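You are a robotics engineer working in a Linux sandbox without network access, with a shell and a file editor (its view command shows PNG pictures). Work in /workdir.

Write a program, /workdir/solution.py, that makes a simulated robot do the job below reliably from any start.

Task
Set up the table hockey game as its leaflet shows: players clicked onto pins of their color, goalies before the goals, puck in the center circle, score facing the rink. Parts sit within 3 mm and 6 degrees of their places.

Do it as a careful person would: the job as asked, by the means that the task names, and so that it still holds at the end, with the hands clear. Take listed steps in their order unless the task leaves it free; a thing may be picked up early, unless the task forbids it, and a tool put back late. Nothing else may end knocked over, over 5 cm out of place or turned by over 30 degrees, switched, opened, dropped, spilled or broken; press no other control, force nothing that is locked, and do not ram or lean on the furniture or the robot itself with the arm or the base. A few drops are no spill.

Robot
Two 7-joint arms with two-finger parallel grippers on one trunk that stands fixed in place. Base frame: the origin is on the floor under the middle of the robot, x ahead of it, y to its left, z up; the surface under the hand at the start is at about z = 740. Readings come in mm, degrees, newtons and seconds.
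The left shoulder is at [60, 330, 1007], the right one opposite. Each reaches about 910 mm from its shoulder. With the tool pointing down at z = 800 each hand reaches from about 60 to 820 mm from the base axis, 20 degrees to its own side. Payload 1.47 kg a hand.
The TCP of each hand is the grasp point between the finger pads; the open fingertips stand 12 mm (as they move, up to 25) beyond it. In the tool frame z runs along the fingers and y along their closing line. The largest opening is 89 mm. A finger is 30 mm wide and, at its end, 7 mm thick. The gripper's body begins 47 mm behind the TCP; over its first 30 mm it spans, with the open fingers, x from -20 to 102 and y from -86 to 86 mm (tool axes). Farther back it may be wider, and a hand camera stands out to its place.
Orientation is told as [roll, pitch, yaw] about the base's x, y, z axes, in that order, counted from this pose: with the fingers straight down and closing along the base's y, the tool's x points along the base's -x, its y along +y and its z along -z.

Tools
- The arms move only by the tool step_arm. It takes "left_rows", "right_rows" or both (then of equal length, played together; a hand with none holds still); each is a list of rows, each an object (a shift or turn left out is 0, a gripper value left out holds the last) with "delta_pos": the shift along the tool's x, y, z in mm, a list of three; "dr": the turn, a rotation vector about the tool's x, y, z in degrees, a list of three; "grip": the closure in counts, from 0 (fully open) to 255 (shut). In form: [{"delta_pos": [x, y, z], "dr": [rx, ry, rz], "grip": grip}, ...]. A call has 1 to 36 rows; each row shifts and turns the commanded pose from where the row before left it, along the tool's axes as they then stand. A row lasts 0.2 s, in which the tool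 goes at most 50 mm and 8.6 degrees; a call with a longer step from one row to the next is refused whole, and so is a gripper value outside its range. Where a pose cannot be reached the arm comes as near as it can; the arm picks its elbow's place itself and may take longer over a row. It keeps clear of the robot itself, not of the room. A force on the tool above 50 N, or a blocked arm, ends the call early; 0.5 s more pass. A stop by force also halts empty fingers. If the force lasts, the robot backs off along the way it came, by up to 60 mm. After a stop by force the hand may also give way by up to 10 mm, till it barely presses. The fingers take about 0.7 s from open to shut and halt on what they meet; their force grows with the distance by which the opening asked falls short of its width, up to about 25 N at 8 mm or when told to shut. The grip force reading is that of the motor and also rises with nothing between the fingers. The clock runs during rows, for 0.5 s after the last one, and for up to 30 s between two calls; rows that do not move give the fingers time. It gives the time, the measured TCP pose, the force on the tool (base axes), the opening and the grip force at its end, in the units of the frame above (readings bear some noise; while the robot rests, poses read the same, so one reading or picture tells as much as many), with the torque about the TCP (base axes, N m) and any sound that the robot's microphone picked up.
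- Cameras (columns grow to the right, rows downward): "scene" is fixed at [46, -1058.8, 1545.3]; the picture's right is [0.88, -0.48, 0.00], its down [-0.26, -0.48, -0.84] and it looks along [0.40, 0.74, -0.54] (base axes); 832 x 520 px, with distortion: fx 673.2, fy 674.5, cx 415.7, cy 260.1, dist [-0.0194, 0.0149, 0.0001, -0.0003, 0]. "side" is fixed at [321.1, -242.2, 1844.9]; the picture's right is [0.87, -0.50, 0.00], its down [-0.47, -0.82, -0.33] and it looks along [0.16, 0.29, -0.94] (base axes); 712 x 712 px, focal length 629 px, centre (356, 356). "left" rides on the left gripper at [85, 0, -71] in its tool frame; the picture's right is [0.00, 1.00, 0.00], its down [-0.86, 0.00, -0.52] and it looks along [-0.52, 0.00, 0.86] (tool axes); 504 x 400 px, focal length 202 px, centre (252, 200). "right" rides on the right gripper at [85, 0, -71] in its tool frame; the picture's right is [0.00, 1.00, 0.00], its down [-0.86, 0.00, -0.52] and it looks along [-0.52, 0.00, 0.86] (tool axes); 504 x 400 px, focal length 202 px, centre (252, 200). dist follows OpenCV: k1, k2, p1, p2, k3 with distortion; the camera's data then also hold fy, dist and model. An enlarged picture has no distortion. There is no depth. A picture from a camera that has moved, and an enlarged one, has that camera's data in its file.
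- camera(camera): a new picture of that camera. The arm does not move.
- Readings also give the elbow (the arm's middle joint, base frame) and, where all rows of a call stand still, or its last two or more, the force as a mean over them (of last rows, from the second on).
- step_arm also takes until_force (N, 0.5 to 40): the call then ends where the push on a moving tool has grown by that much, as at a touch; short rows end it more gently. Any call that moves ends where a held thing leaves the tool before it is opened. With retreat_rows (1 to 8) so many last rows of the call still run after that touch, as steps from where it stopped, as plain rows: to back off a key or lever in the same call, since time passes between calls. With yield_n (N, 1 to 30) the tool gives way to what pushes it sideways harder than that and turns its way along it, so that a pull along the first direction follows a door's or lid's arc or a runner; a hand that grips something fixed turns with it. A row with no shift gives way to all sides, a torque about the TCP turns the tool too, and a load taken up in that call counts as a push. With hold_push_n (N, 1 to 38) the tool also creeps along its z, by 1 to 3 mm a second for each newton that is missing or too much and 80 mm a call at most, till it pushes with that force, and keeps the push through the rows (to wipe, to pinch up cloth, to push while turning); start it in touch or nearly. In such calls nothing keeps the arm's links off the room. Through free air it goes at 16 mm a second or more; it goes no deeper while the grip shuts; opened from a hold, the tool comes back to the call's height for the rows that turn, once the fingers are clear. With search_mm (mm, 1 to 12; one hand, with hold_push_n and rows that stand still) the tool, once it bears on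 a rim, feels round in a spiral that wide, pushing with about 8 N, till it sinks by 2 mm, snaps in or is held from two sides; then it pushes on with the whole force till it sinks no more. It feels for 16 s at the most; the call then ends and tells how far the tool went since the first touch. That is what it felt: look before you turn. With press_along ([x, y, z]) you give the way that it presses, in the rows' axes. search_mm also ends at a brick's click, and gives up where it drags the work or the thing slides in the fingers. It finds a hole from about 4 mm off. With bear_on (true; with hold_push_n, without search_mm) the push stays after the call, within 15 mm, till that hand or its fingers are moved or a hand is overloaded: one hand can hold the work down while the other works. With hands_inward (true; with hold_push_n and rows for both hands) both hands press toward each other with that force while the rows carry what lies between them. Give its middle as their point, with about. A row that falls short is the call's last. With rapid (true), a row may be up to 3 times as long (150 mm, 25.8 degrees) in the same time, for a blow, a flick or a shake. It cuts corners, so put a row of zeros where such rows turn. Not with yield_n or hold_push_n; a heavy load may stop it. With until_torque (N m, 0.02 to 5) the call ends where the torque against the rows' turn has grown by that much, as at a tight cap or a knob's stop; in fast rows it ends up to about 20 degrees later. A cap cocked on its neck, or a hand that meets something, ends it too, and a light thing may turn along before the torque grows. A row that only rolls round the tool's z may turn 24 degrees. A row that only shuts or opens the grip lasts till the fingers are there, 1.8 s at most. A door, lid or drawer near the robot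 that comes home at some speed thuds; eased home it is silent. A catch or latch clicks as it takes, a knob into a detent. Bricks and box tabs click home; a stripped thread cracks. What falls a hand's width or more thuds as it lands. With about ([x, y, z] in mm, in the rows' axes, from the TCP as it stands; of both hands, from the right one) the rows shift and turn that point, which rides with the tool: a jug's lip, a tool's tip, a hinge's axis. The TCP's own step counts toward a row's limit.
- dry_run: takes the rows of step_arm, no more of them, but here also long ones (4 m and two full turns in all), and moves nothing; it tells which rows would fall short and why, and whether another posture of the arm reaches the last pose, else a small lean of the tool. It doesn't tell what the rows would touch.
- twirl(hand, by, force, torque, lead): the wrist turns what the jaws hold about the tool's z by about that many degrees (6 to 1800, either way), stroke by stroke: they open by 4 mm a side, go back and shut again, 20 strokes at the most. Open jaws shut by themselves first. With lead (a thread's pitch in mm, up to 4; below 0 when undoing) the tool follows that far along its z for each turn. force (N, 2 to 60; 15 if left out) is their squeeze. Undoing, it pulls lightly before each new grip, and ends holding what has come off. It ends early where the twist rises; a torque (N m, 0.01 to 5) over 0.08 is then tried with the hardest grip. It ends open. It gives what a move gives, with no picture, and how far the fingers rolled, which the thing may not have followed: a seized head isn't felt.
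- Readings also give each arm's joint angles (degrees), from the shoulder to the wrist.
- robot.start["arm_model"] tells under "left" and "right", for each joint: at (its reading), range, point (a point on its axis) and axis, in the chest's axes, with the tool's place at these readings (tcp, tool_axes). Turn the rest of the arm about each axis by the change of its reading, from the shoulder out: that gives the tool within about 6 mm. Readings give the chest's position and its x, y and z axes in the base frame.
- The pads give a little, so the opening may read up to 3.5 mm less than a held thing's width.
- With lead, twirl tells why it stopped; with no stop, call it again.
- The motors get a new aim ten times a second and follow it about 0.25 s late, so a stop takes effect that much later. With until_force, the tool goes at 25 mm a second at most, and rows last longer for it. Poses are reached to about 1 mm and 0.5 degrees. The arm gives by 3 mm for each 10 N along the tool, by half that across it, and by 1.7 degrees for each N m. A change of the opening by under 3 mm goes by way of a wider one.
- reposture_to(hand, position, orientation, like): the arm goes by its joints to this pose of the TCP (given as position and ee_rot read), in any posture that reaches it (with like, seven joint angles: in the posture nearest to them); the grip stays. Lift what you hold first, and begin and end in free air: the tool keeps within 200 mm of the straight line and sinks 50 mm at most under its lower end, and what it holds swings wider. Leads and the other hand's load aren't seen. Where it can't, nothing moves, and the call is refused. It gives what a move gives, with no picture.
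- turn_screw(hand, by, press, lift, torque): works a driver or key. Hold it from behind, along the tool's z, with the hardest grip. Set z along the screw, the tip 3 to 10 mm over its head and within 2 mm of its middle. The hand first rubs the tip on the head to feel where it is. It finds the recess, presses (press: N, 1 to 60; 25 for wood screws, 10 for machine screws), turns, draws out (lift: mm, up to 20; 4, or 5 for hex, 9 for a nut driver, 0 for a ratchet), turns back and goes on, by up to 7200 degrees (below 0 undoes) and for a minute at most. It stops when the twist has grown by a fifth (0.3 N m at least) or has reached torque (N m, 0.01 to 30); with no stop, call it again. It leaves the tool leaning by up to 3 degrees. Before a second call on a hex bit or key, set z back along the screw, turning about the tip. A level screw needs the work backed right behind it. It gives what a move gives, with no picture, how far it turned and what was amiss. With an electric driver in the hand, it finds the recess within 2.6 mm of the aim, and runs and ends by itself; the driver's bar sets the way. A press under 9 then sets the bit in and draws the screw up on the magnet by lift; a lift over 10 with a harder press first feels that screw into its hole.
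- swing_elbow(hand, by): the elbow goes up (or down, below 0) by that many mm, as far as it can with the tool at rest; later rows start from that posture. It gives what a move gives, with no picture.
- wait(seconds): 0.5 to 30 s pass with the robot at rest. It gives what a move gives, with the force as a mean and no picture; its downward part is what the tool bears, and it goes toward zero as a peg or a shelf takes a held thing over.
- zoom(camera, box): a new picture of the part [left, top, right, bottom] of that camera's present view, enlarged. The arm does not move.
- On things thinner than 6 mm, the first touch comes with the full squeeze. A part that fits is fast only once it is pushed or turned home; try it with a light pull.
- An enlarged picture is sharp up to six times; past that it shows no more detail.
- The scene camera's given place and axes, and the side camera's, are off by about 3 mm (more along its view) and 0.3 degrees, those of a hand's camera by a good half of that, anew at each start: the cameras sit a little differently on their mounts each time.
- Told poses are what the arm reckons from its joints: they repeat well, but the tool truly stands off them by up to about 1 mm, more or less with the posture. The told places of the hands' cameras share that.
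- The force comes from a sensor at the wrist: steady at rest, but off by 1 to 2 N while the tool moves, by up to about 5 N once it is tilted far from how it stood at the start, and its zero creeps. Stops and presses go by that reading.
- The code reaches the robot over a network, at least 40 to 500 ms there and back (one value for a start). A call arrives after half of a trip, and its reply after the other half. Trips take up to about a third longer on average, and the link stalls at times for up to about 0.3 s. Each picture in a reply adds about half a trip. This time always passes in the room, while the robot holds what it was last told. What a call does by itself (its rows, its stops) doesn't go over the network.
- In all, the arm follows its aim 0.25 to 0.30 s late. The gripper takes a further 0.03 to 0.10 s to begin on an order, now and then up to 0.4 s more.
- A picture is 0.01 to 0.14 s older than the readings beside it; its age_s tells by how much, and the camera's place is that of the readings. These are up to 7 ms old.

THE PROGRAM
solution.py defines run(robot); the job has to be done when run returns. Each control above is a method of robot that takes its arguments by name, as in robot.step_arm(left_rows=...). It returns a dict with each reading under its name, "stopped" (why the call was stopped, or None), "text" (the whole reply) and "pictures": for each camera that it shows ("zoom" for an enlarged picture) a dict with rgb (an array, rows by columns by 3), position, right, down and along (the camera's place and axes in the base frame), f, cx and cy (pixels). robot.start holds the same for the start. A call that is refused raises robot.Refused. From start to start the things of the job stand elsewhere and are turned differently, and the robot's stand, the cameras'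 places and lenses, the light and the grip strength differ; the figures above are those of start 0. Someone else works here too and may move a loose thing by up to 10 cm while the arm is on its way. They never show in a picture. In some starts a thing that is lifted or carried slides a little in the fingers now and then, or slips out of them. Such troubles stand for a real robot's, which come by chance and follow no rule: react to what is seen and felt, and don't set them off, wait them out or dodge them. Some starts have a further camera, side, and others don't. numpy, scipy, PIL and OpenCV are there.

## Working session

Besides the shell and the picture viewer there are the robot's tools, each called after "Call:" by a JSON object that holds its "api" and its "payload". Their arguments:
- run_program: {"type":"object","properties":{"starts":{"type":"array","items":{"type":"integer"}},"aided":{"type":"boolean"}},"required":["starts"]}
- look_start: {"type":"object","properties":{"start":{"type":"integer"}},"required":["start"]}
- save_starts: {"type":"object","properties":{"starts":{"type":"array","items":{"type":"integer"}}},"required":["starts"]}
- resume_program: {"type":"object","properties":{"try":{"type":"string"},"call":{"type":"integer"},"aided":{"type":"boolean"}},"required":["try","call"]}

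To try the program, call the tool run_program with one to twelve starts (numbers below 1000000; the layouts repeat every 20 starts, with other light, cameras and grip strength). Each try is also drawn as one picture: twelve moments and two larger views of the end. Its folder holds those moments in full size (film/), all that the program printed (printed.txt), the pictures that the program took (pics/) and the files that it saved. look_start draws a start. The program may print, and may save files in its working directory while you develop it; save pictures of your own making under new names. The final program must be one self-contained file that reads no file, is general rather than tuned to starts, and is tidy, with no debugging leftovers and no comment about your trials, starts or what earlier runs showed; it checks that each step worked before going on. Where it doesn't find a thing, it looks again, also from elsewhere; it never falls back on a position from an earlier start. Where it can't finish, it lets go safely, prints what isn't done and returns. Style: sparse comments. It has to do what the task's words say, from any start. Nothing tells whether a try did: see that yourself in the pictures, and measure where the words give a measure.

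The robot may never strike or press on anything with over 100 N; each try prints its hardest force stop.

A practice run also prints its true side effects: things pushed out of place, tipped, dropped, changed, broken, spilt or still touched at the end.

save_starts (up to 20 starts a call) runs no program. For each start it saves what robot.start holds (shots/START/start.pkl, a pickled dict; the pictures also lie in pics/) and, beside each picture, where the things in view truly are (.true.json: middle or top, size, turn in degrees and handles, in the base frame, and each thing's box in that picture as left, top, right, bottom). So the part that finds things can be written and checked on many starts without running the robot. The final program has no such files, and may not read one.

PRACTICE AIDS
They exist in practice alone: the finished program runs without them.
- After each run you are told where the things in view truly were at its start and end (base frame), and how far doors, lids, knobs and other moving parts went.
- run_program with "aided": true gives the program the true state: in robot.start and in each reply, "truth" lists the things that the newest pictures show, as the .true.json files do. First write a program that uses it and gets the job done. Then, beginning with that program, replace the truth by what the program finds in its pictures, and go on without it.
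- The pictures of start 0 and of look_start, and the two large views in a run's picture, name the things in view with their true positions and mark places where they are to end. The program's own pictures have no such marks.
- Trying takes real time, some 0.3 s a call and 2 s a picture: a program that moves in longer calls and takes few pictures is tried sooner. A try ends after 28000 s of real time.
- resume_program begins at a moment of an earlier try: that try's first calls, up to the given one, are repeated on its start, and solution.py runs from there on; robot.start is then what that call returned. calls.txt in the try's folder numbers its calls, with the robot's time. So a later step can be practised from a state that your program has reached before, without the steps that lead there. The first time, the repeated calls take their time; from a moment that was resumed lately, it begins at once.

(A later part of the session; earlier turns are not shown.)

```bash
cd /workdir; cat src/10_geom.py src/20_solids.py src/25_models.py src/50_scene.py
```

```text
"""Sets up the table hockey game in the order of its leaflet.

Parts are found in the hand cameras' pictures by fitting the outlines of small solid models.
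Lengths are in mm, angles in degrees, poses are 4x4 matrices in the base frame.
"""
import math
import re
from collections import namedtuple
from functools import cache, lru_cache
from itertools import chain, islice, product

import cv2
import numpy as np
from scipy import ndimage
from scipy.optimize import linear_sum_assignment
from scipy.spatial import Delaunay, cKDTree
from scipy.spatial.transform import Rotation

TABLE = 740.0
X, Y, Z = np.eye(3)
inv = np.linalg.inv
norm = np.linalg.norm


# ---------------------------------------------------------------- geometry

def unit(v):
    return v / (norm(v, axis=-1, keepdims=True) + 1e-12)


def wrap(angle):
    return (angle + 180) % 360 - 180


def turn(vector):
    return Rotation.from_rotvec(vector, degrees=True).as_matrix()


def turn_of(R):
    return Rotation.from_matrix(R).as_rotvec(degrees=True)


def frame(position=(0, 0, 0), R=np.eye(3)):
    T = np.eye(4)
    T[:3, :3], T[:3, 3] = R, position
    return T


def upright(x, y, z, yaw=0.0):
    return frame((x, y, z), turn(Z * yaw))


def shifted(T, shift):
    return frame(T[:3, 3] + shift, T[:3, :3])


def nudged(T, step):
    """Shifts a pose by step[:3] and turns it about its own origin by step[3:]."""
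    return frame(T[:3, 3] + step[:3], turn(step[3:]) @ T[:3, :3])


def offset(A, B):
    return np.r_[A[:3, 3] - B[:3, 3], turn_of(A[:3, :3] @ B[:3, :3].T)]


def apply(T, points):
    return np.asarray(points, float) @ T[:3, :3].T + T[:3, 3]


def heading(v):
    return math.degrees(math.atan2(v[1], v[0]))


def lean(T):
    return math.degrees(math.acos(np.clip(T[2, 2], -1, 1)))


def grid(*axes):
    return np.stack(np.meshgrid(*axes, indexing='ij'), -1)


# ---------------------------------------------------------------- solid models

BALL, ROD, BOX = range(3)


def ball(paint, centre, radii):
    return [(BALL, paint, np.array(centre, float), np.diag(np.ones(3) * radii))]


def box(paint, low, high):
    low, high = np.array(low, float), np.array(high, float)
    return [(BOX, paint, (low + high) / 2, np.diag(abs(high - low) / 2))]


def rod(paint, a, b, radii, shape=ROD):
    a, b = np.array(a, float), np.array(b, float)
    along = unit(b - a)
    u = unit(np.cross(Y if abs(along[1]) < 0.9 else Z, along))
    ru, rv = np.ones(2) * radii
    return [(shape, paint, (a + b) / 2, np.c_[u * ru, np.cross(along, u) * rv, (b - a) / 2])]


def disc(paint, x, y, low, high, radius):
    return rod(paint, (x, y, low), (x, y, high), radius)


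def limb(paint, joints, radius):
    return sum([ball(paint, p, radius) for p in joints]
               + [rod(paint, a, b, radius) for a, b in zip(joints, joints[1:])], [])


class Model:
    """A body made of stretched unit balls, rods and boxes, each with its paint."""

    def __init__(self, solids, step=1.5):
        self.shape, self.paint, self.centre, self.axes = map(np.array, zip(*solids))
        self.to_unit = inv(self.axes)
        seeds = []
        for i, (shape, size) in enumerate(zip(self.shape, norm(self.axes, axis=1))):
            def spread(length):
                n = int(np.clip(length / step, 2, 48))
                return (np.arange(n) + 0.5) / n * 2 - 1
            ring = np.pi * spread(2 * np.pi * size[0])
            if shape == BALL:
                seeds += [(i, 1, math.cos(a), math.sin(a), 0, 0, 0, 0) for a in ring]
            elif shape == ROD:
                for end in (-1, 1) if size[2] > 0.2 else (1,):
                    seeds += [(i, 0, math.cos(a), math.sin(a), end, -math.sin(a), math.cos(a), 0) for a in ring]
                    seeds += [(i, 2, end, 0, h, 0, 0, 1) for h in spread(2 * size[2]) if size[2] > 0.2]
            else:
                for k, a, b in product(range(3), (-1, 1), (-1, 1)):
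                    seeds += [(i, 0, *np.roll((h, a, b), k), *np.roll(X, k)) for h in spread(2 * size[k])
                              if size[k] > 0.6]
        seeds = np.array(seeds)
        self.owner, self.sort = seeds[:, :2].T.astype(int)
        self.seed, self.tangent = seeds[:, 2:5], seeds[:, 5:]

    def cast(self, eye, rays):
        """Distance to the first solid along each ray, and its index (-1 for none)."""
        depth = np.full((len(self.shape), len(rays)), np.inf, np.float32)
        origins = np.einsum('kij,kj->ki', self.to_unit, eye - self.centre)[..., None]
        with np.errstate(all='ignore'):
            for shape in set(self.shape):
                k = self.shape == shape
                o, d = origins[k], self.to_unit[k] @ rays.T
                n = (3, 2, 0)[shape]
                near, far = 0.0, np.inf
                if n:
                    a, b = (d[:, :n] ** 2).sum(1), (d[:, :n] * o[:, :n]).sum(1)
                    root = np.sqrt(b * b - a * ((o[:, :n] ** 2).sum(1) - 1))
                    near, far = (-b - root) / a, (-b + root) / a
                for j in range(n, 3):
                    mid, half = -o[:, j] / d[:, j], 1 / abs(d[:, j])
                    near, far = np.maximum(near, mid - half), np.minimum(far, mid + half)
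                depth[k] = np.where((near < far) & (near > 0), near, np.inf)
        first = depth.min(0)
        return first, np.where(np.isfinite(first), depth.argmin(0), -1)

    def outline(self, eye):
        """Points where one paint ends as seen from the eye: point, outward normal, paint, paint beyond."""
        i, point, tangent = self.owner, self.seed.copy(), self.tangent.copy()
        e = np.einsum('kij,kj->ki', self.to_unit, eye - self.centre)[i]
        k = self.sort == 1
        far = np.maximum(norm(e[k], axis=1, keepdims=True), 1.001)
        u = unit(np.cross(e[k], (0.31, 0.95, 0.04)))
        v = np.cross(unit(e[k]), u)
        c, s = point[k, :1], point[k, 1:2]
        point[k] = e[k] / far ** 2 + np.sqrt(1 - far ** -2) * (c * u + s * v)
        tangent[k] = c * v - s * u
        k = self.sort == 2
        a = np.arctan2(e[k, 1], e[k, 0]) + point[k, 0] * np.arccos(1 / np.maximum(norm(e[k, :2], axis=1), 1))
        point[k, 0], point[k, 1] = np.cos(a), np.sin(a)
        point = self.centre[i] + np.einsum('nij,nj->ni', self.axes[i], point)
        normal = unit(np.cross(np.einsum('nij,nj->ni', self.axes[i], tangent), point - eye))
        depth, hit = self.cast(eye, unit(np.r_[point - 0.25 * normal, point + 0.25 * normal] - eye))
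        depth, hit = depth.reshape(2, -1), hit.reshape(2, -1)
        flip = hit[0] != i
        own, other = np.where(flip, hit[::-1], hit)
        paint = np.r_[self.paint, ['']]
        keep = (own == i) & (paint[other] != paint[i]) & \
               (np.where(flip, depth[0], depth[1]) > norm(point - eye, axis=1) - 1.5)
        normal[flip] *= -1
        return point[keep], normal[keep], paint[i[keep]]

    def cloud(self, step):
        """Points on the surface, about a step apart."""
        clouds = []
        for shape, centre, axes in zip(self.shape, self.centre, self.axes):
            u = grid(*[np.linspace(-1, 1, 2 + int(2 * s / step)) for s in norm(axes, axis=0)]).reshape(-1, 3)
            u = u[abs(u).max(1) == 1]
            n = (3, 2, 1)[shape]
            u[:, :n] /= np.maximum(norm(u[:, :n], axis=1, keepdims=True), 1)
            clouds.append(centre + u @ axes.T)
        return np.concatenate(clouds)

    def distance(self, points):
        """How far each point is from the boxes round the solids; below 0 inside."""
        size = norm(self.axes, axis=1)[..., None]
        out = (abs(self.to_unit @ (points.T - self.centre[..., None])) - 1) * size
        return (norm(np.maximum(out, 0), axis=1) + np.minimum(out.max(1), 0)).min(0)


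FLOOR, BOARDS = 16.0, 40.0
PINS = [(126, 0), (92, 58), (92, -58), (43, 0), (-34, 74), (-34, -74)]  # orange; purple is mirrored
TEAMS = {'purple': -1, 'orange': 1}
GOAL_LINE, SLOT, HOLE = 155, 201, (40, 116)


def rink_solids():
    solids = []
    for team, s in TEAMS.items():
        solids += box('wood', (-210, s * 107, 0), (210, s * 125, BOARDS))
        solids += box('wood', (s * 192, -125, 0), (s * 210, 125, BOARDS))
        solids += box('blue', (s * 64 - 0.65, -107, FLOOR), (s * 64 + 0.65, 107, FLOOR + 0.05))
        solids += box('red', (-0.75, s * 25, FLOOR), (0.75, s * 107, FLOOR + 0.05))
        solids += box('red', (s * GOAL_LINE - 0.3, -95, FLOOR), (s * GOAL_LINE + 0.3, 95, FLOOR + 0.05))
        solids += box('black', (s * SLOT - 2.1, -55.2, BOARDS), (s * SLOT + 2.1, 55.2, BOARDS + 0.05))
        solids += disc('black', s * HOLE[0], HOLE[1], BOARDS, BOARDS + 0.05, 5.2)
        for x, y in PINS:
            solids += disc(team, s * x, y, FLOOR, FLOOR + 0.05, 8.9) + disc('none', s * x, y, FLOOR, FLOOR + 8, 1.5)
        for t in (-1, 1):
            solids += disc('none', s * GOAL_LINE, t * 30, FLOOR, FLOOR + 8, 1.5)
            solids += rod('none', (s * 162, t * 115, 20), (s * 200, t * 77, 20), (19.9, 8), BOX)
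    return solids + box('none', (-192, -107, 0), (192, 107, FLOOR)) + disc('blue', 0, 0, FLOOR, FLOOR + 0.05, 3.8)


def figure_solids(team, goalie):
    trim = 'white' if team == 'orange' else 'green'
    solids = (disc(team, 0, 0, 0, 11.6, 10.6) + ball(team, (0, 0, 40.7), (8.7, 6.9, 9.9))
              + ball('wood', (0, -0.8, 54.9), 6.2) + ball(team, (0, 0.1, 58.6), (7.1, 7.1, 5))
              + ball('white', (0, -6.9, 53), 2.65) + disc(trim, 0, 0, 33.5, 33.8, (8.25, 6.5))
              + limb(team, [(8.45, 0.4, 45.6), (10.5, -2, 38.2), (3.1, -7.7, 33.2)], 3)
              + limb(team, [(-8.45, 0.4, 45.6), (-10.5, -2, 38.2), (-2.9, -7.8, 39.2)], 3)
              + rod('wood', (-3.8, -8.8, 41.2), (8.2, -14.6, 3.3), (0.85, 1.15), BOX)
              + rod('wood', (8.2, -14.6, 3.3), (16.3, -15.6, 2.8), (0.5, 1.3), BOX))
    for s, ankle in ((1, (5.9, 3.3, 12.5)), (-1, (-6.1, -2.8, 13))):
        solids += ball('wood', (s * 6.1, 0.2, 62.6), (2.25, 1.5, 2.5))
        if goalie:
            solids += ball('white', (s * 12.4, -5.8, 35.6), (4.2, 3.5, 5))
            solids += box('white', (s * 1.1, -6, 12.5), (s * 9.5, 4, 31))
        else:
            solids += limb('black', [(s * 4.35, 1.6, 31.3), (s * 4.85, -1.75, 23.9)], 3.7)
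            solids += limb(trim, [(s * 4.85, -1.75, 23.9), ankle], 2.55)
    return solids


def goal_solids():
    half = [(0, 30, 5), (0, 30, 31), (0, 28.65, 34.15), (0, 25.5, 35.5)]
    solids = limb('red', half + [(x, -y, z) for x, y, z in half[::-1]], 2.7) + box('red', (-29, -31.5, 0), (-26, 31.5, 3))
    for y in (-30, 30):
        solids += disc('red', 0, y, 0, 11, 4.7) + box('red', (-29, y - 1.5, 0), (0, y + 1.5, 3))
    for y in (-30, -10, 10, 30):
        solids += rod('none', (-3, y, 35), (-16, y, 31), 0.2) + rod('none', (-16, y, 31), (-28, y, 3), 0.2)
    return solids


def board_solids():
    return box('black', (-60, -11, 0), (60, 11, 46)) + sum(
        (rod('yellow', (x, -11, 17.6), (x, -11.1, 17.6), (8.9, 12.1)) for x in (-29, 29)), [])


def screen_solids():
    return box('blue', (-55, -3, 60), (55, 3, 66)) + box('steel', (-54, -2, 0), (54, 2, 60))


def post_solids():
    return disc('steel', 0, 0, 0, 99.7, 5) + disc('white', 0, 0, 99.7, 100, 5)


def finger_tip(opening):
    """How far the fingertips stand beyond the TCP."""
    return math.sqrt(55 ** 2 - (opening / 2 - 8.9) ** 2) - 30


def hand_solids(opening):
    y, tip = opening / 2, finger_tip(opening)
    solids = (box('none', (-22, -53, -50), (22, 53, -90)) + box('none', (-38, -53, -90), (38, 53, -150))
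              + box('none', (-57, -30, -85), (0, 30, -125)) + box('none', (-52, -52, -150), (52, 52, -300))
              + box('none', (75, -13, -72), (111, 13, -103)) + box('none', (30, -13, -95), (90, 13, -130)))
    for s in (-1, 1):
        solids += box('none', (-15.5, s * y, tip), (15.5, s * (y + 7), tip - 50))
        solids += box('none', (-11, s * y, tip - 10), (11, s * (y + 14), tip - 50))
        solids += rod('none', (0, s * (y + 12), tip - 44), (0, s * (0.7 * y + 45), tip - 77), (17, 9), BOX)
        solids += box('none', (-12, s * 40, tip - 72), (12, s * (0.7 * y + 53), tip - 95))
    return solids


# ---------------------------------------------------------------- the things on the table

class Kind:
    """A sort of thing. It is sought on a grid of that cell through that many degrees, and counts as
    seen from that score on; tries are the turns that look alike from above, floor is where it stands."""

    def __init__(self, name, solids, cell, turns, tries=(0,), mark=0.3, floor=0):
        self.name, self.cell, self.turns, self.tries, self.mark = name, cell, turns, tries, mark
        self.model = Model(solids, 0.7 * cell)
        self.cloud = self.model.cloud(1.6 * cell)
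        self.stand = upright(0, 0, TABLE + floor)
        low, high = self.cloud.min(0), self.cloud.max(0)
        self.middle, self.hull = (low + high) / 2, Model(box('none', low, high), 50)
        self.radius = norm(self.cloud[:, :2], axis=1).max()


RINK = Kind('rink', rink_solids(), 4, 360, (0, 180), 0.2)
RINK.cloud = RINK.cloud[RINK.cloud[:, 2] > FLOOR + 1]
LEAFLET = Kind('leaflet', rod('white', (0, 0, 0), (147, 0, 268), (1.5, 210), BOX), 7, 360, mark=0.6)
WALL = Kind('wall', box('none', (0, -900, 0), (10, 900, 600)), 12, 0)
GLASS = Kind('glass', disc('white', 0, 0, 0, 166, 47.5), 3, 0, mark=0.2)
POST_HOLDER = Kind('post holder', box('wood', (-49, -21.5, 0), (49, 21.5, 26)), 3, 180, mark=0.33)
SCREEN_HOLDER = Kind('screen holder', box('wood', (-70, -42.5, 0), (70, 42.5, 17)), 3, 180, mark=0.4)
GOAL = Kind('goal', goal_solids(), 2.5, 360, (0, 180), 0.25)
SKATER, GOALIE = ({team: Kind(f'{team} {role}', figure_solids(team, role == 'goalie'), 2.5, 360, range(0, 360, 24))
                   for team in TEAMS} for role in ('skater', 'goalie'))
PUCK = Kind('puck', disc('black', 0, 0, 0, 10, 11), 2, 0, mark=0.55)
SCREEN = Kind('end screen', screen_solids(), 2.5, 180, mark=0.2, floor=5)
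POST = Kind('post', post_solids(), 2, 0, floor=5)
BOARD = Kind('scoreboard', board_solids(), 3, 180, (0, 180), 0.4)
FIGURES = (*SKATER.values(), *GOALIE.values())
PARTS = (GOAL, *FIGURES, PUCK, SCREEN, POST, BOARD)
DOUBT = {LEAFLET: 7, GLASS: 5}  # extra room kept from things that are only roughly known
FRONT = 195  # where the robot's own stand ends
HIGH = TABLE + 310  # at this height the hand clears everything
# kinds that are sought together, and how many such things there are
STOCK = {(LEAFLET,): 2, (SCREEN_HOLDER,): 1, (SCREEN,): 2, (POST_HOLDER,): 1, (POST,): 2, (GOAL,): 2,
         **{(SKATER[team], GOALIE[team]): 6 for team in TEAMS}, (BOARD,): 1, (PUCK,): 1, (GLASS,): 1}
HELD_BY = {POST: POST_HOLDER, SCREEN: SCREEN_HOLDER}
SUNK = {POST: 21, SCREEN: 12}
SEATS = {POST: [(-28, 0, 5), (28, 0, 5)], SCREEN: [(0, -25, 5), (0, 25, 5)]}


class Thing:
    def __init__(self, kind, pose):
        self.kind, self.pose, self.place = kind, pose, None

    def middle(self):
        return apply(self.pose, self.kind.middle)

    def cloud(self):
        return apply(self.pose, self.kind.cloud)

    def gap(self, other):
        return cKDTree(other.cloud()).query(self.cloud(), distance_upper_bound=200)[0].min()

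    def stands_at(self, pose, slack=0):
        """Whether a measured pose is its own; only the puck has nothing to guide it."""
        miss = offset(pose, self.pose)
        return norm(miss[:2]) < slack + (2 if self.kind is PUCK else 4) and abs(miss[5]) < 4.5

    def best_views(self, views):
        """The nearest views that show it."""
        cloud = self.cloud()[::11]
        shares = {view: view.sees(cloud).mean() for view in views}
        return sorted((v for v in views if shares[v] > 0.1),
                      key=lambda v: norm(v.eye - self.middle()) / shares[v])[:4 + int(self.kind.radius / 25)]


def lookalikes(kind):
    return next(kinds for kinds in STOCK if kind in kinds)


def recognise(kinds, guess, views, others=(), turns=None):
    """The kind and pose near a guess that agree best with the views: score, thing."""
    views, found = Thing(kinds[0], guess).best_views(views), [(0, 0, None)]
    for kind in kinds if views else ():
        tries = [match(kind.model, [guess @ upright(0, 0, 0, yaw)], views, kind.cell, kind.cell)
                 for yaw in turns or kind.tries]
        for _, pose in sorted(tries, key=lambda t: -t[0])[:3]:
            pose, share = fit(kind.model, pose, views, (3, 3, 0.1, 0, 0, 10 * bool(kind.turns)),
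                              np.array([1.5, 0.7, 0.35]) * kind.cell, others)
            score, evidence = agreement(kind.model, pose, views, others)
            found.append((evidence + 1e3, min(score, share + 0.1), Thing(kind, pose)))
    return max(found, key=lambda f: f[0])[1:]


class Scene:
    def __init__(self, rink):
        self.rink = Thing(RINK, rink)
        self.things = [self.rink]
        self.ground = list(apply(rink, list(product((-210, 210), (-125, 125), [0]))))

    def all(self, *kinds):
        return [thing for thing in self.things if thing.kind in kinds]

    def lacking(self, kinds):
        return len(self.all(*kinds)) < STOCK[kinds]

    def on_table(self, points):
        """Whether the points lie within the area where things have been seen to stand."""
        return (Delaunay(np.array(self.ground)[:, :2]).find_simplex(points[:, :2]) >= 0).all()

    def blockers(self, thing, but=None):
        """The things that may hide a part of it."""
        return [(other.kind.model, other.pose) for other in self.things
                if other not in (thing, but) and other.kind not in (GLASS, WALL) and other.gap(thing) < 30]

    def guesses(self, kind, views, centre, radius):
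        if kind in HELD_BY:
            return [holder.pose @ frame(seat) for holder in self.all(HELD_BY[kind]) for seat in SEATS[kind]]
        radius += 0.8 * kind.radius * (kind in (LEAFLET, GLASS))
        return seek(kind.model, kind.stand, views, centre, radius, kind.turns, kind.cell)

    def vacant(self, kind):
        """A test of whether such a thing could stand at a pose, among the things that are known."""
        others = [t for t in self.things if HELD_BY.get(kind) is not t.kind and HELD_BY.get(t.kind) is not kind]
        taken = cKDTree(np.concatenate([t.cloud()[:, :2] for t in others]))
        wall = min([t.pose[0, 3] for t in self.all(WALL)], default=np.inf)

        def test(pose):
            thing = Thing(kind, pose)
            return (FRONT < thing.middle()[0] < wall
                    and (abs(apply(inv(self.rink.pose), thing.middle())[:2]) > (210, 125)).any()
                    and np.mean(taken.query(thing.cloud()[::7, :2])[0] < 6) < 0.3)
        return test

    def find(self, views, centre, radius):
        """Adds the things that are still lacking and show in the views."""
        for kinds in filter(self.lacking, STOCK):
            def take(score, thing, mark):
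                if thing and score > mark and self.lacking(kinds) and self.vacant(thing.kind)(thing.pose):
                    self.things.append(thing)
                    self.ground += [thing.middle()] * (thing.kind not in DOUBT)
                    return True
            doubtful, vacant = [], self.vacant(kinds[0])
            for guess in self.guesses(kinds[0], views, centre, radius):
                if vacant(guess):
                    found = recognise(kinds, guess, views, self.blockers(Thing(kinds[0], guess)))
                    if take(*found, kinds[0].mark + 0.15):
                        vacant = self.vacant(kinds[0])
                    else:
                        doubtful.append(found)
                if len(doubtful) > 10 or not self.lacking(kinds):
                    break
            for found in sorted(doubtful, key=lambda f: -f[0]):
                take(*found, kinds[0].mark)
            if self.all(LEAFLET) and not self.all(WALL):
                # nothing is seen behind the leaflet's stand, so that counts as a wall
                self.things.append(Thing(WALL, upright(max(t.pose[0, 3] for t in self.all(LEAFLET)) + 200, 0, TABLE)))

    def refresh(self, views, centre, radius):
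        """Corrects or drops the things about a point as the views show them, and seeks what lacks."""
        for thing in self.all(*PARTS, *HELD_BY.values()):
            if norm((thing.middle() - centre)[:2]) < radius and any(v.sees(thing.cloud()).mean() > 0.8 for v in views):
                score, seen = recognise((thing.kind,), thing.pose, views, self.blockers(thing))
                if score < (0.3 if thing.place else 0.8) * thing.kind.mark:
                    self.things.remove(thing)
                elif not thing.place or (thing.kind not in FIGURES and not thing.stands_at(seen.pose, 1)):
                    thing.pose, thing.place = seen.pose, None
        self.find(views, centre, radius)
```

```bash
cd /workdir; cat src/30_view.py; cat dev/hook.py dev/sum.py dev/tr.sh dev/tt.py dev/f1.py dev/lib.py dev/p1.py dev/p2.py
```

```text
# ---------------------------------------------------------------- pictures

# hue, its tolerance, and the saturation range, in the plane of log(R/G) and log(B/G)
PAINTS = {'orange': (-50, 20, 0.8, 9), 'wood': (-57, 18, 0.3, 0.95), 'purple': (50, 26, 0.33, 9),
          'red': (-3, 18, 0.5, 9), 'blue': (128, 26, 0.3, 9), 'green': (-103, 16, 0.55, 9),
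          'yellow': (-88, 14, 0.45, 9)}
LENS = frame((85, 0, -71.35), np.c_[(0, 1, 0), (-0.8558, 0, -0.5173), (-0.5173, 0, 0.8558)])


def ramp(value, low, high):
    return np.clip((value - low) / (high - low), 0, 1)


def sample(image, uv):
    """Bilinear values of an image at any array of pixel places."""
    flat = np.zeros((-(-uv[..., 0].size // 512) * 512 or 512, 2), np.float32)
    flat[:uv[..., 0].size] = uv.reshape(-1, 2)
    out = cv2.remap(image, flat.reshape(-1, 512, 2), None, cv2.INTER_LINEAR, borderMode=cv2.BORDER_REPLICATE)
    return out.reshape(len(flat), -1)[:uv[..., 0].size].reshape(uv.shape[:-1] + image.shape[2:])


class Camera:
    """What has been learnt about a hand camera: the error of its mount, and its colour cast."""

    def __init__(self):
        self.mount = np.zeros(6)
        self.tint = np.zeros(2)


class View:
    def __init__(self, picture, camera, tool=None, hand=None):
        self.rgb = picture['rgb']
        self.told = frame(picture['position'], np.c_[picture['right'], picture['down'], picture['along']])
        self.f, self.middle = picture['f'], np.array([picture['cx'], picture['cy']]) - 0.5
        self.camera, self.tool, self.hand = camera, tool, hand
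        self.clear = None
        self.align()

    def align(self):
        self.pose = self.told @ nudged(np.eye(4), self.camera.mount)
        self.eye = self.pose[:3, 3]

    def project(self, points):
        local = (points - self.eye) @ self.pose[:3, :3]
        return self.middle + self.f * local[..., :2] / np.maximum(local[..., 2:], 1e-3)

    def rays(self, uv):
        return unit(np.concatenate([(uv - self.middle) / self.f, np.ones_like(uv[..., :1])], -1) @ self.pose[:3, :3].T)

    def inside(self, uv, border=2):
        return ((uv > border) & (uv < np.array(self.rgb.shape[1::-1]) - 1 - border)).all(-1)

    def sees(self, points):
        """Whether points lie in the picture and clear of the hand."""
        uv = self.project(points)
        if self.clear is None:
            rays = self.rays(grid(np.arange(4, 504, 8.0), np.arange(4, 400, 8.0)).reshape(-1, 2))
            hit = self.hand.cast(apply(inv(self.tool), self.eye), rays @ self.tool[:3, :3])[1]
            self.clear = cv2.erode(np.float32(hit < 0).reshape(63, 50).T, None)
        return self.inside(uv) & (sample(self.clear, (uv - 4) / 8) > 0.5)

    def chroma(self):
        r, g, b = np.log(cv2.GaussianBlur(np.float32(self.rgb), (0, 0), 0.8) + 3).transpose(2, 0, 1)
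        return r - g - np.float32(self.camera.tint[0]), b - g - np.float32(self.camera.tint[1])

    @lru_cache(45)
    def map(self, paint):
        """An image that is higher by about 1 on that paint than beside it."""
        if paint not in PAINTS:
            grey = np.float32((np.minimum if paint == 'white' else np.maximum).reduce(cv2.split(self.rgb)))
            return np.log2(cv2.GaussianBlur(grey, (0, 0), 0.6) + 4) * (-2.6 if paint == 'black' else 2.6)
        hue, spread, low, high = PAINTS[paint]
        strength, angle = cv2.cartToPolar(*self.chroma(), angleInDegrees=True)
        found = np.exp(-0.5 * np.square(np.square(wrap(angle - hue) / spread)))
        return found * ramp(strength, 0.65 * low, 1.2 * low) * ramp(-strength, -1.2 * high, -0.85 * high)

    def contrast(self, paints, inner, outer):
        """How well each pair of pixel places shows its paint ending between them (-1 to 1)."""
        result = np.zeros(inner.shape[:-1], np.float32)
        for paint in set(paints):
            k = paints == paint
            step = sample(self.map(paint), inner[k]) - sample(self.map(paint), outer[k])
            result[k] = np.clip(abs(step) if paint == 'steel' else step, -1, 1)
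        return result

    def outline(self, model, pose, others=()):
        """The model's visible outline: points in its own frame, pixel places, pixel normals, paints."""
        point, normal, paint = model.outline(apply(inv(pose), self.eye))
        world = apply(pose, point)
        uv = self.project(world)
        keep = self.inside(uv) & (paint != 'none')
        blockers = list(others) + ([(self.hand, self.tool)] if self.hand else [])
        for blocker, place in blockers:
            eye, local = apply(inv(place), self.eye), apply(inv(place), world[keep])
            keep[keep] = blocker.cast(eye, unit(local - eye))[0] > norm(local - eye, axis=1) - 1
        across = self.project(apply(pose, point[keep] + normal[keep])) - uv[keep]
        # the picture is not square to off-axis rays, so the normal is taken from the projected tangent
        along = self.project(world[keep] + np.cross(normal[keep] @ pose[:3, :3].T, unit(world[keep] - self.eye))) - uv[keep]
        normal = unit(along[:, ::-1] * (1, -1))
        scale = (normal * across).sum(1, keepdims=True)
        return point[keep], uv[keep], normal * np.sign(scale), abs(scale[:, 0]), paint[keep]

    def edges(self, model, pose, reach, others=()):
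        """Seeks the true edge within reach mm of each outline point."""
        point, uv, normal, scale, paint = self.outline(model, pose, others)
        if not len(point):
            return None
        span = np.maximum(reach * scale, 2.0)[:, None]
        steps = np.linspace(-1, 1, 25) * span

        def at(shift):
            return uv[:, None] + (steps + shift)[..., None] * normal[:, None]
        side = np.clip(0.45 * scale, 1.2, 3.0)[:, None]
        slope = norm(np.subtract(*sample(np.float32(self.rgb), np.array([at(0.8), at(-0.8)]))), axis=-1)
        fits = np.maximum(self.contrast(paint, at(-side), at(side)), 0) * self.inside(at(0))
        merit = fits * slope * np.exp(-0.9 * (steps / span) ** 2)
        rows, best = np.arange(len(point)), merit.argmax(1)
        near = np.clip(best[:, None] + (-1, 0, 1), 0, 24)
        bump = (fits * slope)[rows[:, None], near] ** 2 + 1e-9
        found = (steps[rows[:, None], near] * bump).sum(1) / bump.sum(1)
        weight = fits[rows, best] * ramp(slope[rows, best], 1.5, 6) * (best > 0) * (best < 24)
        return point, uv + found[:, None] * normal, normal / scale[:, None], weight


def solve(misses, weights, start, prior, tolerance):
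    """Robust least squares about zero with prior deviations; misses(x) is in mm."""
    x = start.copy()
    for _ in range(3):
        r = misses(x)
        J = np.stack([(misses(x + 0.01 * e) - r) / 0.01 for e in np.eye(len(x))], 1)
        w = weights / (1 + (r / tolerance) ** 2) ** 2
        x -= np.linalg.solve(J.T @ (J * w[:, None]) + np.diag(prior ** -2.0), J.T @ (w * r) + x / prior ** 2)
    return x


def fit(model, pose, views, prior, reaches=(3, 1.5, 0.8), others=(), pivot=None):
    """Fits a pose to the edges in the views. The prior's six deviations are in the pivot's frame.

    Returns the pose and the share of the outline that was found in place.
    """
    pivot = frame(pose[:3, 3]) if pivot is None else pivot
    rest, prior = inv(pivot) @ pose, np.array(prior, float) + 1e-3
    x = np.zeros(6)

    def placed(x):
        return pivot @ nudged(np.eye(4), x) @ rest

    def misses(x):
        T = placed(x)
        return np.concatenate([((v.project(apply(T, p)) - uv) * n).sum(1) for v, (p, uv, n, _) in seen])
    for reach in reaches:
        seen = [(v, e) for v in views if (e := v.edges(model, placed(x), reach, others))]
        if not seen:
            return pose, 0.0
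        weights = np.concatenate([e[3] for _, e in seen])
        x = solve(misses, weights * 600 * len(seen) / max(len(weights), 60), x, prior, 0.6 * reach)
    return placed(x), float(np.mean(weights * (abs(misses(x)) < max(0.7, 0.6 * reaches[-1]))))


def match(model, poses, views, radius=0, step=1, others=()):
    """The best of some poses, each tried at level shifts up to radius. Returns its score and the pose."""
    ticks = np.arange(-radius, radius + 0.01, step)
    shifts = grid(ticks, ticks, [0.0]).reshape(-1, 3)
    best = -1.0, poses[0]
    for pose in poses:
        total, count = np.zeros(len(shifts)), 0
        for view in views:
            point, _, normal, scale, paint = view.outline(model, pose, others)
            if len(point):
                uv = view.project(apply(pose, point)[:, None] + shifts)
                out = (normal * np.maximum(max(0.7 * step, 1) * scale, 1.2)[:, None])[:, None]
                total += view.contrast(paint, uv - out, uv + out).sum(0)
                count += len(point)
        score = total / max(count, 0.06 * len(model.owner))
        if score.max() > best[0]:
            best = float(score.max()), shifted(pose, shifts[score.argmax()])
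    return best


def agreement(model, pose, views, others=()):
    """How well the views show the outline (up to 1), and the sum of the evidence for it."""
    sums = np.zeros((2, 2))
    for view in views:
        _, uv, normal, scale, paint = view.outline(model, pose, others)
        out = normal * np.maximum(scale, 1.2)[:, None]
        weights = np.sqrt(balance(normal)) * [paint == paint, paint == model.paint[0]]
        sums += [weights @ view.contrast(paint, uv - out, uv + out), weights.sum(1)]
    whole, main = sums[0] / np.maximum(sums[1], (6, 2))
    return min(whole, 1.5 * main), sums[0, 0] - 0.25 * sums[1, 0]


def balance(normals):
    """Weights that let the short sides of an outline count like the long ones."""
    return 1 / ((normals[:, :2] @ normals[:, :2].T > 0.8).sum(1) + 1)


def edge_plan(views, cells, paint, top, bottom):
    """For each cell of a level grid and each of twelve headings: how well the views show a wall of
    that paint facing that way, and whether they look there. From behind its top shows, else its foot."""
    def facing(x, y):
        return np.cos(headings) * np.float32(x) + np.sin(headings) * np.float32(y)
    headings = np.radians(np.arange(0, 360, 30, np.float32))[:, None, None]
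    total, weight = sums = np.zeros((2, 12) + cells.shape[:2], np.float32)
    for view in views:
        rough = view.inside(view.project(cells[::8, ::8] + Z * bottom), -40)
        if not rough.any():
            continue
        part = tuple(slice(max(8 * k.min() - 8, 0), 8 * k.max() + 8) for k in np.nonzero(rough))
        behind = facing(*(cells[part] - view.eye).transpose(2, 0, 1)[:2]) > 0
        for height, side in ((top, behind), (bottom, ~behind)):
            spots = cells[part] + Z * height
            fall = facing(*np.gradient(-2 * sample(view.map(paint), view.project(spots))))
            trust = side * np.float32(view.sees(spots) * unit(spots - view.eye)[..., 2] ** 4)
            total[:, part[0], part[1]] += trust * fall.clip(-1, 1, out=fall)
            weight[:, part[0], part[1]] += trust
    sums /= weight + 0.03
    return sums


def seek(model, rest, views, centre, radius, turns, cell):
    """Sweeps a model's outline over a square of the table; rest is its pose at x = y = yaw = 0.

    Returns the poses of the local peaks, best first.
    """
    point, normal, paint = model.outline(apply(inv(rest), Z * 9000))
    normal = normal @ rest[:3, :3].T
    shares = np.cumsum(balance(normal) * (paint != 'none'))
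    probes = np.searchsorted(shares, (np.arange(72) + 0.5) / 72 * shares[-1])
    point, normal, paint = apply(rest, point[probes]), normal[probes], paint[probes]
    below = apply(inv(rest), Z * -9000)
    depth, hit = model.cast(below, unit(apply(inv(rest), point - 0.3 * normal) - below))
    foot = np.where((hit >= 0) & (model.paint[hit] == paint), depth - 9000, point[:, 2])
    rise = max(4 * cell, np.ptp(point[:, 2]) / 12)
    walls = list(zip(paint, *(rest[2, 3] + np.round((z - rest[2, 3]) / rise) * rise for z in (point[:, 2], foot))))
    size = norm(point[:, :2], axis=1).max()
    pad, half = int(size / cell) + 2, int(radius / cell)
    ticks = np.arange(-half - pad, half + pad + 1) * cell
    cells = grid(centre[0] + ticks, centre[1] + ticks, [0.0])[:, :, 0]
    yaws = np.linspace(0, turns, 1 + int(math.radians(turns) * size / cell / 2), endpoint=False)
    span = 2 * half + 1
    sums = np.zeros((len(yaws), 2, span, span), np.float32)
    for wall in sorted(set(walls)):
        plan = edge_plan(views, cells, *wall)
        for total, yaw in zip(sums, yaws):
            for k in (k for k in range(len(walls)) if walls[k] == wall):
                i, j = np.round(turn(Z * yaw) @ point[k] / cell)[:2].astype(int) + pad
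                total += plan[:, round((heading(normal[k]) + yaw) / 30) % 12, i:i + span, j:j + span]
    for total, weight in sums:
        total /= 0.8 * weight + 0.2 * len(walls)
    best = sums[:, 0].max(0)
    peaks = np.argwhere((best == ndimage.maximum_filter(best, int(24 / cell) | 1)) & (best > 0.05))
    return [upright(*cells[i + pad, j + pad], yaws[sums[:, 0, i, j].argmax()]) @ rest
            for i, j in sorted(peaks, key=lambda p: -best[tuple(p)])]
import pickle,time,traceback,sys
np.set_printoptions(precision=1,suppress=True,linewidth=200)
def show(T): return f'{T[:3,3].round(1)} yaw {heading(T[:3,0]):.1f} lean {lean(T):.1f}'
LOG={'views':[],'fits':[],'truth':[],'scenes':[]}
TR=open('trace.txt','w'); NCALL=[0]; NOW=[0]; JOB=[None]
def tr(*a): print(f'{NCALL[0]:4d} {NOW[0]:6.1f}',*a,file=TR,flush=True)
def caller(k=2): return sys._getframe(k).f_code.co_name
class Spy:
    def __init__(s,r): s.r=r; s.start=r.start; s.Refused=r.Refused
    def __getattr__(s,n):
        f=getattr(s.r,n)
        def g(**k):
            r=f(**k); NCALL[0]+=1; NOW[0]=r.get('t',NOW[0])
            odd=[l for l in r['text'].split('\n') if not re.match(r'(t:|left_|right_|chest|(left|right) joints allow)',l) and l.strip()]
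            if n!='zoom' and (odd or n!='step_arm'):
                a=JOB[0].arms[0].side
                tr('   ',n,{x:y for x,y in k.items() if 'rows' not in x and x not in('like','position','orientation','press_along')},r.get(a+'_position'),r.get(a+'_contact_force'),r.get(a+'_grip_width'),' / '.join(odd).replace('the force on the tool changed by as much as was asked; the commanded pose now lies on the row\'s line, as far along as the tool','FORCE')[:260])
            A=JOB[0] and JOB[0].arms[0]
            if A and A.load and n=='step_arm' and abs(r[A.side+'_grip_width']-A.opening)>1.5 and not any('grip' in w for w in k[A.side+'_rows']): tr('  OPENING',A.opening,r[A.side+'_grip_width'],r[A.side+'_position'])
            if r.get('truth'): LOG['truth'].append((NCALL[0],len(LOG['views']),r['truth']))
            return r
        return g
_zoom=Arm.zoom
def zoom(self,corners):
    v=_zoom(self,corners); v.n=len(LOG['views'])
    LOG['views'].append(dict(png=cv2.imencode('.png',v.rgb.astype('u1'))[1],position=v.told[:3,3],right=v.told[:3,0],down=v.told[:3,1],along=v.told[:3,2],f=v.f,cx=v.middle[0]+.5,cy=v.middle[1]+.5,tool=v.tool,side=self.side,w=self.opening,call=NCALL[0],by=[f.name for f in traceback.extract_stack()[-5:-1]]))
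    LOG[self.side]=self.camera.__dict__
    return v
Arm.zoom=zoom
def name_of(model): return next((k.name for k in (RINK,*PARTS) if k.model is model),'?')
_fit=fit
def fit(model,pose,views,prior,reaches=(3,1.5,.8),others=(),pivot=None):
    r=_fit(model,pose,views,prior,reaches,others,pivot); c=caller()
    if c!='recognise':
        P=frame(pose[:3,3]) if pivot is None else pivot; d=offset(inv(P)@r[0]@inv(pose)@P,np.eye(4))
        tr('  fit',c,name_of(model),'v',views[0].n,d,f'{r[1]:.2f}'); LOG['fits'].append((c,name_of(model),views[0].n,pose,r[0],r[1]))
    return r
_rec=recognise
def recognise(kinds,guess,views,others=(),turns=None):
    r=_rec(kinds,guess,views,others,turns); c=caller()
    if c!='find':
        tr('  rec',c,r[1] and r[1].kind.name,'v',views[0].n,r[1] and offset(r[1].pose,guess)[[0,1,5]],f'{r[0]:.2f}')
        if r[1]: LOG['fits'].append((c,r[1].kind.name,views[0].n,guess,r[1].pose,r[0]))
    return r
_nm=next_move
def next_move(*a):
    t0=time.process_time(); m=_nm(*a)
    if m.arm:
        G=m.grip.entry; tr('MOVE',m.thing.kind.name,m.arm.side,f'cost {m.cost:.1f} from',show(m.thing.pose),'to',show(m.target),'depth',m.place.depth,'grip',G[:3,3],f'spin {heading(G[:3,1])-90:.0f} tilt {180-lean(G):.0f} w {m.grip.width:.1f}',m.openings,f'{time.process_time()-t0:.0f}s')
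    else: tr('NO MOVE')
    return m
def spy(cls,n,after):
    f=getattr(cls,n)
    def g(self,*a,**k):
        t0=time.process_time(); r=f(self,*a,**k); after(self,r,time.process_time()-t0,*a); return r
    setattr(cls,n,g)
def _found(s,r,dt,*a):
    LOG['scenes'].append((NCALL[0],[(t.kind.name,t.pose) for t in s.things])); LOG['rink']=s.rink.pose
    tr('FOUND',len(s.things),'lacking',[k[0].name for k,c in STOCK.items() if len(s.all(*k))<c],f'{dt:.0f}s')
spy(Scene,'find',_found)
spy(Arm,'grip',lambda s,r,dt,o:o==0 and tr('  width',s.opening,'J',s.joints.round().astype(int),f'drift {s.drift():.0f}'))
spy(Job,'seat',lambda s,r,dt,arm,place,tool:tr('  seat',r,offset(arm.pose,tool)[:3],arm.opening))
_sb=Setback.__init__
def _init(s,why,*a): _sb(s,why,*a); tr('SETBACK',why,a)
Setback.__init__=_init
_ji=Job.__init__
def _jinit(s,r): JOB[0]=s; _ji(s,r)
Job.__init__=_jinit
_run=run
def run(robot):
    try: _run(Spy(robot))
    except SystemExit as e: print('EXIT',e)
    finally:
        pickle.dump(LOG,open('out.pkl','wb')); tr('END',f'cpu {time.process_time():.0f}s')
import re,sys
for r in sys.argv[1:]:
    print('==',r); line=''
    for l in open(f'/workdir/runs/{r}/trace.txt'):
        n=l[:4].strip(); t=l[12:].strip(); f=lambda s:re.sub(r'\s+',' ',re.sub(r'\[ +','[',s))
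        if t.startswith('MOVE'):
            m=re.match(r'MOVE (.*) (left|right) cost (\S+).*depth (\S+).*spin (\S+) tilt (\S+)',t); print(line); line=f"{n} {m[1].replace('purple ','p').replace('orange ','o')[:6]} {m[2][0]} c{m[3]} t{m[6]}{'*'*(m[4]=="0")}"
        elif t.startswith('rec confirm'): line+=' see'+f(t[t.index('['):]) if '[' in t else ' seeNone'
        elif t.startswith('width'): line+=' w'+t.split()[1]+' d'+t.split()[-1]
        elif t.startswith('fit measure_load'): line+=' H'+f(t[t.index('['):])
        elif t.startswith('fit measure_rink'): v=t[t.index('[')+1:].split(); line+=f' R({v[0]},{v[1]})'
        elif t.startswith('fit verify'): v=t[t.index('[')+1:].replace(']',' ').split(); line+=f' V({v[0]},{v[1]},{v[5]}) {v[6]}'
        elif 'search_mm' in t: m=re.search(r'touch: (\[.*?\])',t); line+=' SEARCH'+(m[1] if m else '')
        elif "'until_force': 18" in t: line+=' PRESS'
        elif t.startswith('seat'): line+=' ok' if 'True' in t else ' NOSEAT'+f(t[10:])
        elif t.startswith(("OPENING","SETBACK",'NO MOVE','FOUND','END')): line+=' '+t[:60]
        elif t.startswith(('step_arm','reposture')) and 'FORCE' not in t and int(n)>5: line+=' !'+(t[t.rindex(']')+6:][:90] if t[0]=='s' else 'repose')
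    print(line)
#!/bin/bash
# tr.sh run from to
awk -v a=$2 -v b=$3 '$1>=a && $1<=b' /workdir/runs/$1/trace.txt | sed -E "s/stopped in row [0-9]+ \((left|right) hand\): //; s/the (left|right) tool went since the//; s/; the commanded pose is now the measured one//; s/ +/ /g; s/step_arm //; s/'//g" | cut -c1-${4:-210}
import pickle,sys
L=pickle.load(open(f'/workdir/runs/{sys.argv[1]}/out.pkl','rb')); last={}
for c,v,t in L['truth']:
    for i,x in enumerate(t):
        if sys.argv[2] in x['name']:
            s=(*[int(a) for a in x['centre']],x['yaw'],x['tilt'])
            if int(sys.argv[3])<=c<=int(sys.argv[4]) and s not in last.get('seen',[]): print(c,x['name'][-6:],*s,end=' | ')
            last.setdefault('now',[]).append(s)
    last['seen']=last.get('seen',[])[-6:]+last.pop('now',[])
print()
exec(open('/workdir/dev/lib.py').read())
K={k.name:k for k in (RINK,*PARTS,*HELD_BY.values())}
def pics(r,sel,n=3,k=1,out='/workdir/my/t.png'):
    o=load(r); V=views(o); ims=[]
    for i in sel:
        items=[(K[f[1]].model,f[4]) for f in o['fits'] if f[2]==i and f[1] in K and f[0]!='refresh']
        im=np.ascontiguousarray(draw(V[i],items,k,gain=1.2)); cv2.putText(im,str(i),(4,16),0,.6,(0,255,0),2); ims.append(im)
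    sheet(ims,n,out)
if __name__=='__main__':
    pics(sys.argv[1],list(map(int,sys.argv[2:])),min(3,len(sys.argv)-2))
import glob,pickle,json,sys,time,os
for _f in sorted(glob.glob('/workdir/src/[0-9]*.py')):
    exec(compile(open(_f).read(),_f,'exec'),globals())
np.set_printoptions(precision=2,suppress=True,linewidth=200)
def load(r): return pickle.load(open(f'/workdir/runs/{r}/out.pkl','rb'))
COL={'orange':(255,255,0),'purple':(0,255,0),'wood':(0,255,255),'black':(255,0,255),'white':(255,0,0),'red':(0,255,255),'blue':(255,255,0),'green':(255,0,0),'steel':(0,255,0),'yellow':(255,0,0)}
def draw(v,items,k=1,rot=True,gain=1.0):
    im=cv2.resize(np.clip(v.rgb*gain,0,255).astype('u1'),None,fx=k,fy=k,interpolation=cv2.INTER_CUBIC)
    for m,T in items:
        p,uv,n,s,pa=v.outline(m,T)
        for q,c in zip(uv,pa):
            x,y=np.round((q+.5)*k-.5).astype(int); im[y:y+1+(k>1),x:x+1+(k>1)]=COL.get(c,(255,255,255))
    return im[::-1,::-1] if rot else im
def sheet(ims,n=4,name='/workdir/my/t.png'):
    ims=list(ims)
    while len(ims)%n: ims.append(ims[0]*0)
    cv2.imwrite(name,np.vstack([np.hstack(ims[j:j+n]) for j in range(0,len(ims),n)])[...,::-1])
def show(T): return f'{T[:3,3].round(2)} yaw {heading(T[:3,0]):.2f} lean {lean(T):.2f}'
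def refine(build,P,free,groups,reaches=(2,1.2,.8,.6),pp=(3,3,3,3,3,5),cams=(),sig=1.5,verbose=True):
    """build(P)->solids; groups: list of [pose,views]; free: names in P"""
    P={k:np.array(v,float) for k,v in P.items()}
    idx=[(k,j) for k in free for j in range(P[k].size)]
    n=len(idx); x=np.zeros(n+6*len(groups)+6*len(cams)); m0=[c.mount.copy() for c in cams]
    prior=np.r_[np.full(n,sig),np.tile(np.array(pp)+1e-3,len(groups)),np.tile([2,2,3,.25,.25,.25],len(cams))]
    def par(x):
        Q={k:v.copy() for k,v in P.items()}
        for (k,j),d in zip(idx,x): Q[k].flat[j]+=d
        return Q
    def setc(x):
        for i,c in enumerate(cams): c.mount=m0[i]+x[n+6*len(groups)+6*i:][:6]
        for g in groups:
            for v in g[1]: v.align()
    for reach in reaches:
        setc(x); M=Model(build(par(x)),P.get('step',1.0)); seen=[]
        for gi,(T,views) in enumerate(groups):
            T=nudged(T,x[n+6*gi:][:6])
            for v in views:
                e=v.edges(M,T,reach)
                if not e: continue
                u=np.einsum('kij,nkj->nki',M.to_unit,e[0][:,None]-M.centre)
                r=np.where(M.shape==BALL,norm(u,axis=2),np.where(M.shape==ROD,np.maximum(norm(u[...,:2],axis=2),abs(u[...,2])),abs(u).max(2)))
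                o=abs(r-1).argmin(1)
                seen.append((gi,v,o,u[np.arange(len(o)),o],e))
        def misses(x):
            setc(x); S=build(par(x)); c=np.array([s[2] for s in S]); A=np.array([s[3] for s in S])
            return np.concatenate([((v.project(apply(nudged(groups[gi][0],x[n+6*gi:][:6]),c[o]+np.einsum('nij,nj->ni',A[o],u)))-e[1])*e[2]).sum(1) for gi,v,o,u,e in seen])
        w=np.concatenate([s[4][3] for s in seen])
        x=solve(misses,w*3,x,prior,.6*reach); r=misses(x)
        if verbose: print('reach',reach,'n',len(r),'rms',np.sqrt(np.average(np.minimum(r*r,1),weights=w)).round(3),'w',w.mean().round(2))
    for gi,g in enumerate(groups): g[0]=nudged(g[0],x[n+6*gi:][:6])
    Q=par(x)
    if verbose:
        for k in free: print(k,Q[k].round(2).tolist())
        for g in groups: print(show(g[0]))
        for c in cams: print('mount',c.mount)
    return Q
def V_(d,cam=None):
    if cam is None:
        cam=Camera(); cam.mount=d['mount']; cam.tint=d['tint']
    v=View(d,cam); T=d.get('tool'); v.tool=T if isinstance(T,np.ndarray) else v.told@inv(LENS); v.hand=Model(hand_solids(d.get('w',88.7)),50)
    return v
def truth(s):
    T={}
    for f in glob.glob(f'/workdir/shots/{s%20}/pics/*.true.json'):
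        for t in json.load(open(f))['things']: T[(t['name'],tuple(t['centre']))]=t
    return list(T.values())
def views(o):
    cams={}
    for s in SIDES:
        cams[s]=Camera(); cams[s].__dict__.update(o.get(s,{}))
    out=[]
    for d in o['views']:
        d=dict(d,rgb=cv2.imdecode(d['png'],1)); v=V_(d,cams[d['side']]); v.by=d['by']; v.side=d['side']; v.n=len(out); out.append(v)
    return out
exec(open('/workdir/dev/lib.py').read())
K={k.name:k for k in (RINK,LEAFLET,WALL,GLASS,POST_HOLDER,SCREEN_HOLDER,GOAL,PUCK,SCREEN,POST,BOARD,*FIGURES)}
RKS=pickle.load(open('/workdir/dev/RK.pkl','rb'))
class Rb:
    start=pickle.load(open('/workdir/shots/0/start.pkl','rb'))
def layout(n):
    f=f'/workdir/dev/lay{n}.pkl'
    if os.path.exists(f): L=[(K[k],p) for k,p in pickle.load(open(f,'rb'))]
    else:
        c=RKS[n]; L=[(RINK,upright(c[0],c[1],740,-90)),(LEAFLET,upright(c[0]+195,c[1]+45,740,0)),(WALL,upright(c[0]+405,0,740)),(GLASS,upright(c[0]+100,c[1]-528,740))]
        for t in truth(n):
            nm=t['name'].replace('toy ','').replace('scoreboard post','post'); k=K.get(nm)
            if not k: continue
            off=(2.2,-4.5,0) if k in FIGURES else (-12,0,0) if k is GOAL else (0,0,0)
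            L.append((k,upright(*t['centre'][:2],k.stand[2,3],t['yaw'])@frame(-np.array(off,float))))
        for k,h in HELD_BY.items():
            P=[p for kk,p in L if kk is k]
            if len(P)==2: L.append((h,upright(*(P[0]+P[1])[:2,3]/2,740,heading((P[0]-P[1])[:2,3])+90*(k is SCREEN))))
    S=Scene(L[0][1]); S.things+=[Thing(*l) for l in L[1:]]; S.ground+=[t.middle() for t in S.things if t.kind not in (*DOUBT,WALL)]
    return S
if __name__=='__main__':
  for n in map(int,sys.argv[1:]):
    S=layout(n); arms=[Arm(Rb,s) for s in SIDES]; t0=time.time(); out=[]
    for step in leaflet_steps(S.rink.pose):
        for _ in range(14):
            places=[p for p in step if all(t.place is not p for t in S.things)]; things=[t for t in S.all(*{p.kind for p in places}) if not t.place]
            if not things: break
            m=next_move(S,arms,things,places)
            if not m.arm: out.append('FAIL '+str([(t.kind.name,t.pose[:2,3].round().tolist(),round(heading(t.pose[:2,0]))) for t in things])); break
            if arms[0] is not m.arm: arms.reverse()
            if m.cost>4.5 or m.place.depth is None or m.thing.place: out.append(f"{m.thing.kind.name.split()[-1][:6]}{m.arm.side[0]}{m.cost:.0f}{'*'*(m.place.depth is None)}{'H'*(not m.grip.firm)}{'R'*bool(m.thing.place)}")
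            m.thing.pose=m.target; m.thing.place=m.place if m.place.depth is not None else None
    print(n,S.rink.pose[:2,3].round(),len(S.things),f'{time.time()-t0:.0f}s',' '.join(out),flush=True)
__name__='x'; exec(open('/workdir/dev/p1.py').read())
def why(S,t,pose,arms,taking=True,n=3):
    P=Planner(S,arms,t); out=[]
    for g,a in product(grips(t.kind),arms):
        T=pose@g.pose; sl=min(a.slack(T),a.slack(shifted(T,Z*45)))
        if sl<-60: continue
        r,o=P.room.opening(T,g.width,(8,5,3) if taking else (5,3.5,2))
        b=min((hand(o).distance(apply(inv(T),x.cloud())).min()-DOUBT.get(x.kind,0),x.kind.name) for x in S.things if x is not t)
        sw,tw=swing_and_twist(g.pose)
        out.append((min(sl/5,r-2),f'{a.side[0]} spin{tw:.0f} p{np.dot(sw,-g.pose[:3,1]*-1):.0f} w{g.width:.0f} slack{sl:.0f} room{r:.1f} {b[1]}'))
    print('   ',' | '.join(s for _,s in sorted(out,reverse=True)[:n]))
def near(S,xy): return min(S.things[1:],key=lambda t:norm(t.pose[:2,3]-xy))
if len(sys.argv)>1:
  arms=[Arm(Rb,s) for s in SIDES]
  for a in sys.argv[1:]:
    n,x,y=map(int,a.split(',')); S=layout(n); t=near(S,(x,y)); steps=leaflet_steps(S.rink.pose)
    k=[i for i,st in enumerate(steps) if any(p.kind is t.kind for p in st)][0]
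    for st in steps[:k]:
        th=S.all(*{p.kind for p in st})
        for p in st:
            c=[x for x in th if x.kind is p.kind]
            if c: c[0].pose=p.pose; th.remove(c[0])
    print(n,t.kind.name,show(t.pose),'rel',(t.pose-S.rink.pose)[:2,3].round()); why(S,t,t.pose,arms)
    if t.kind not in FIGURES:
        for p in steps[k]: why(S,t,p.pose,arms,False,2)
```

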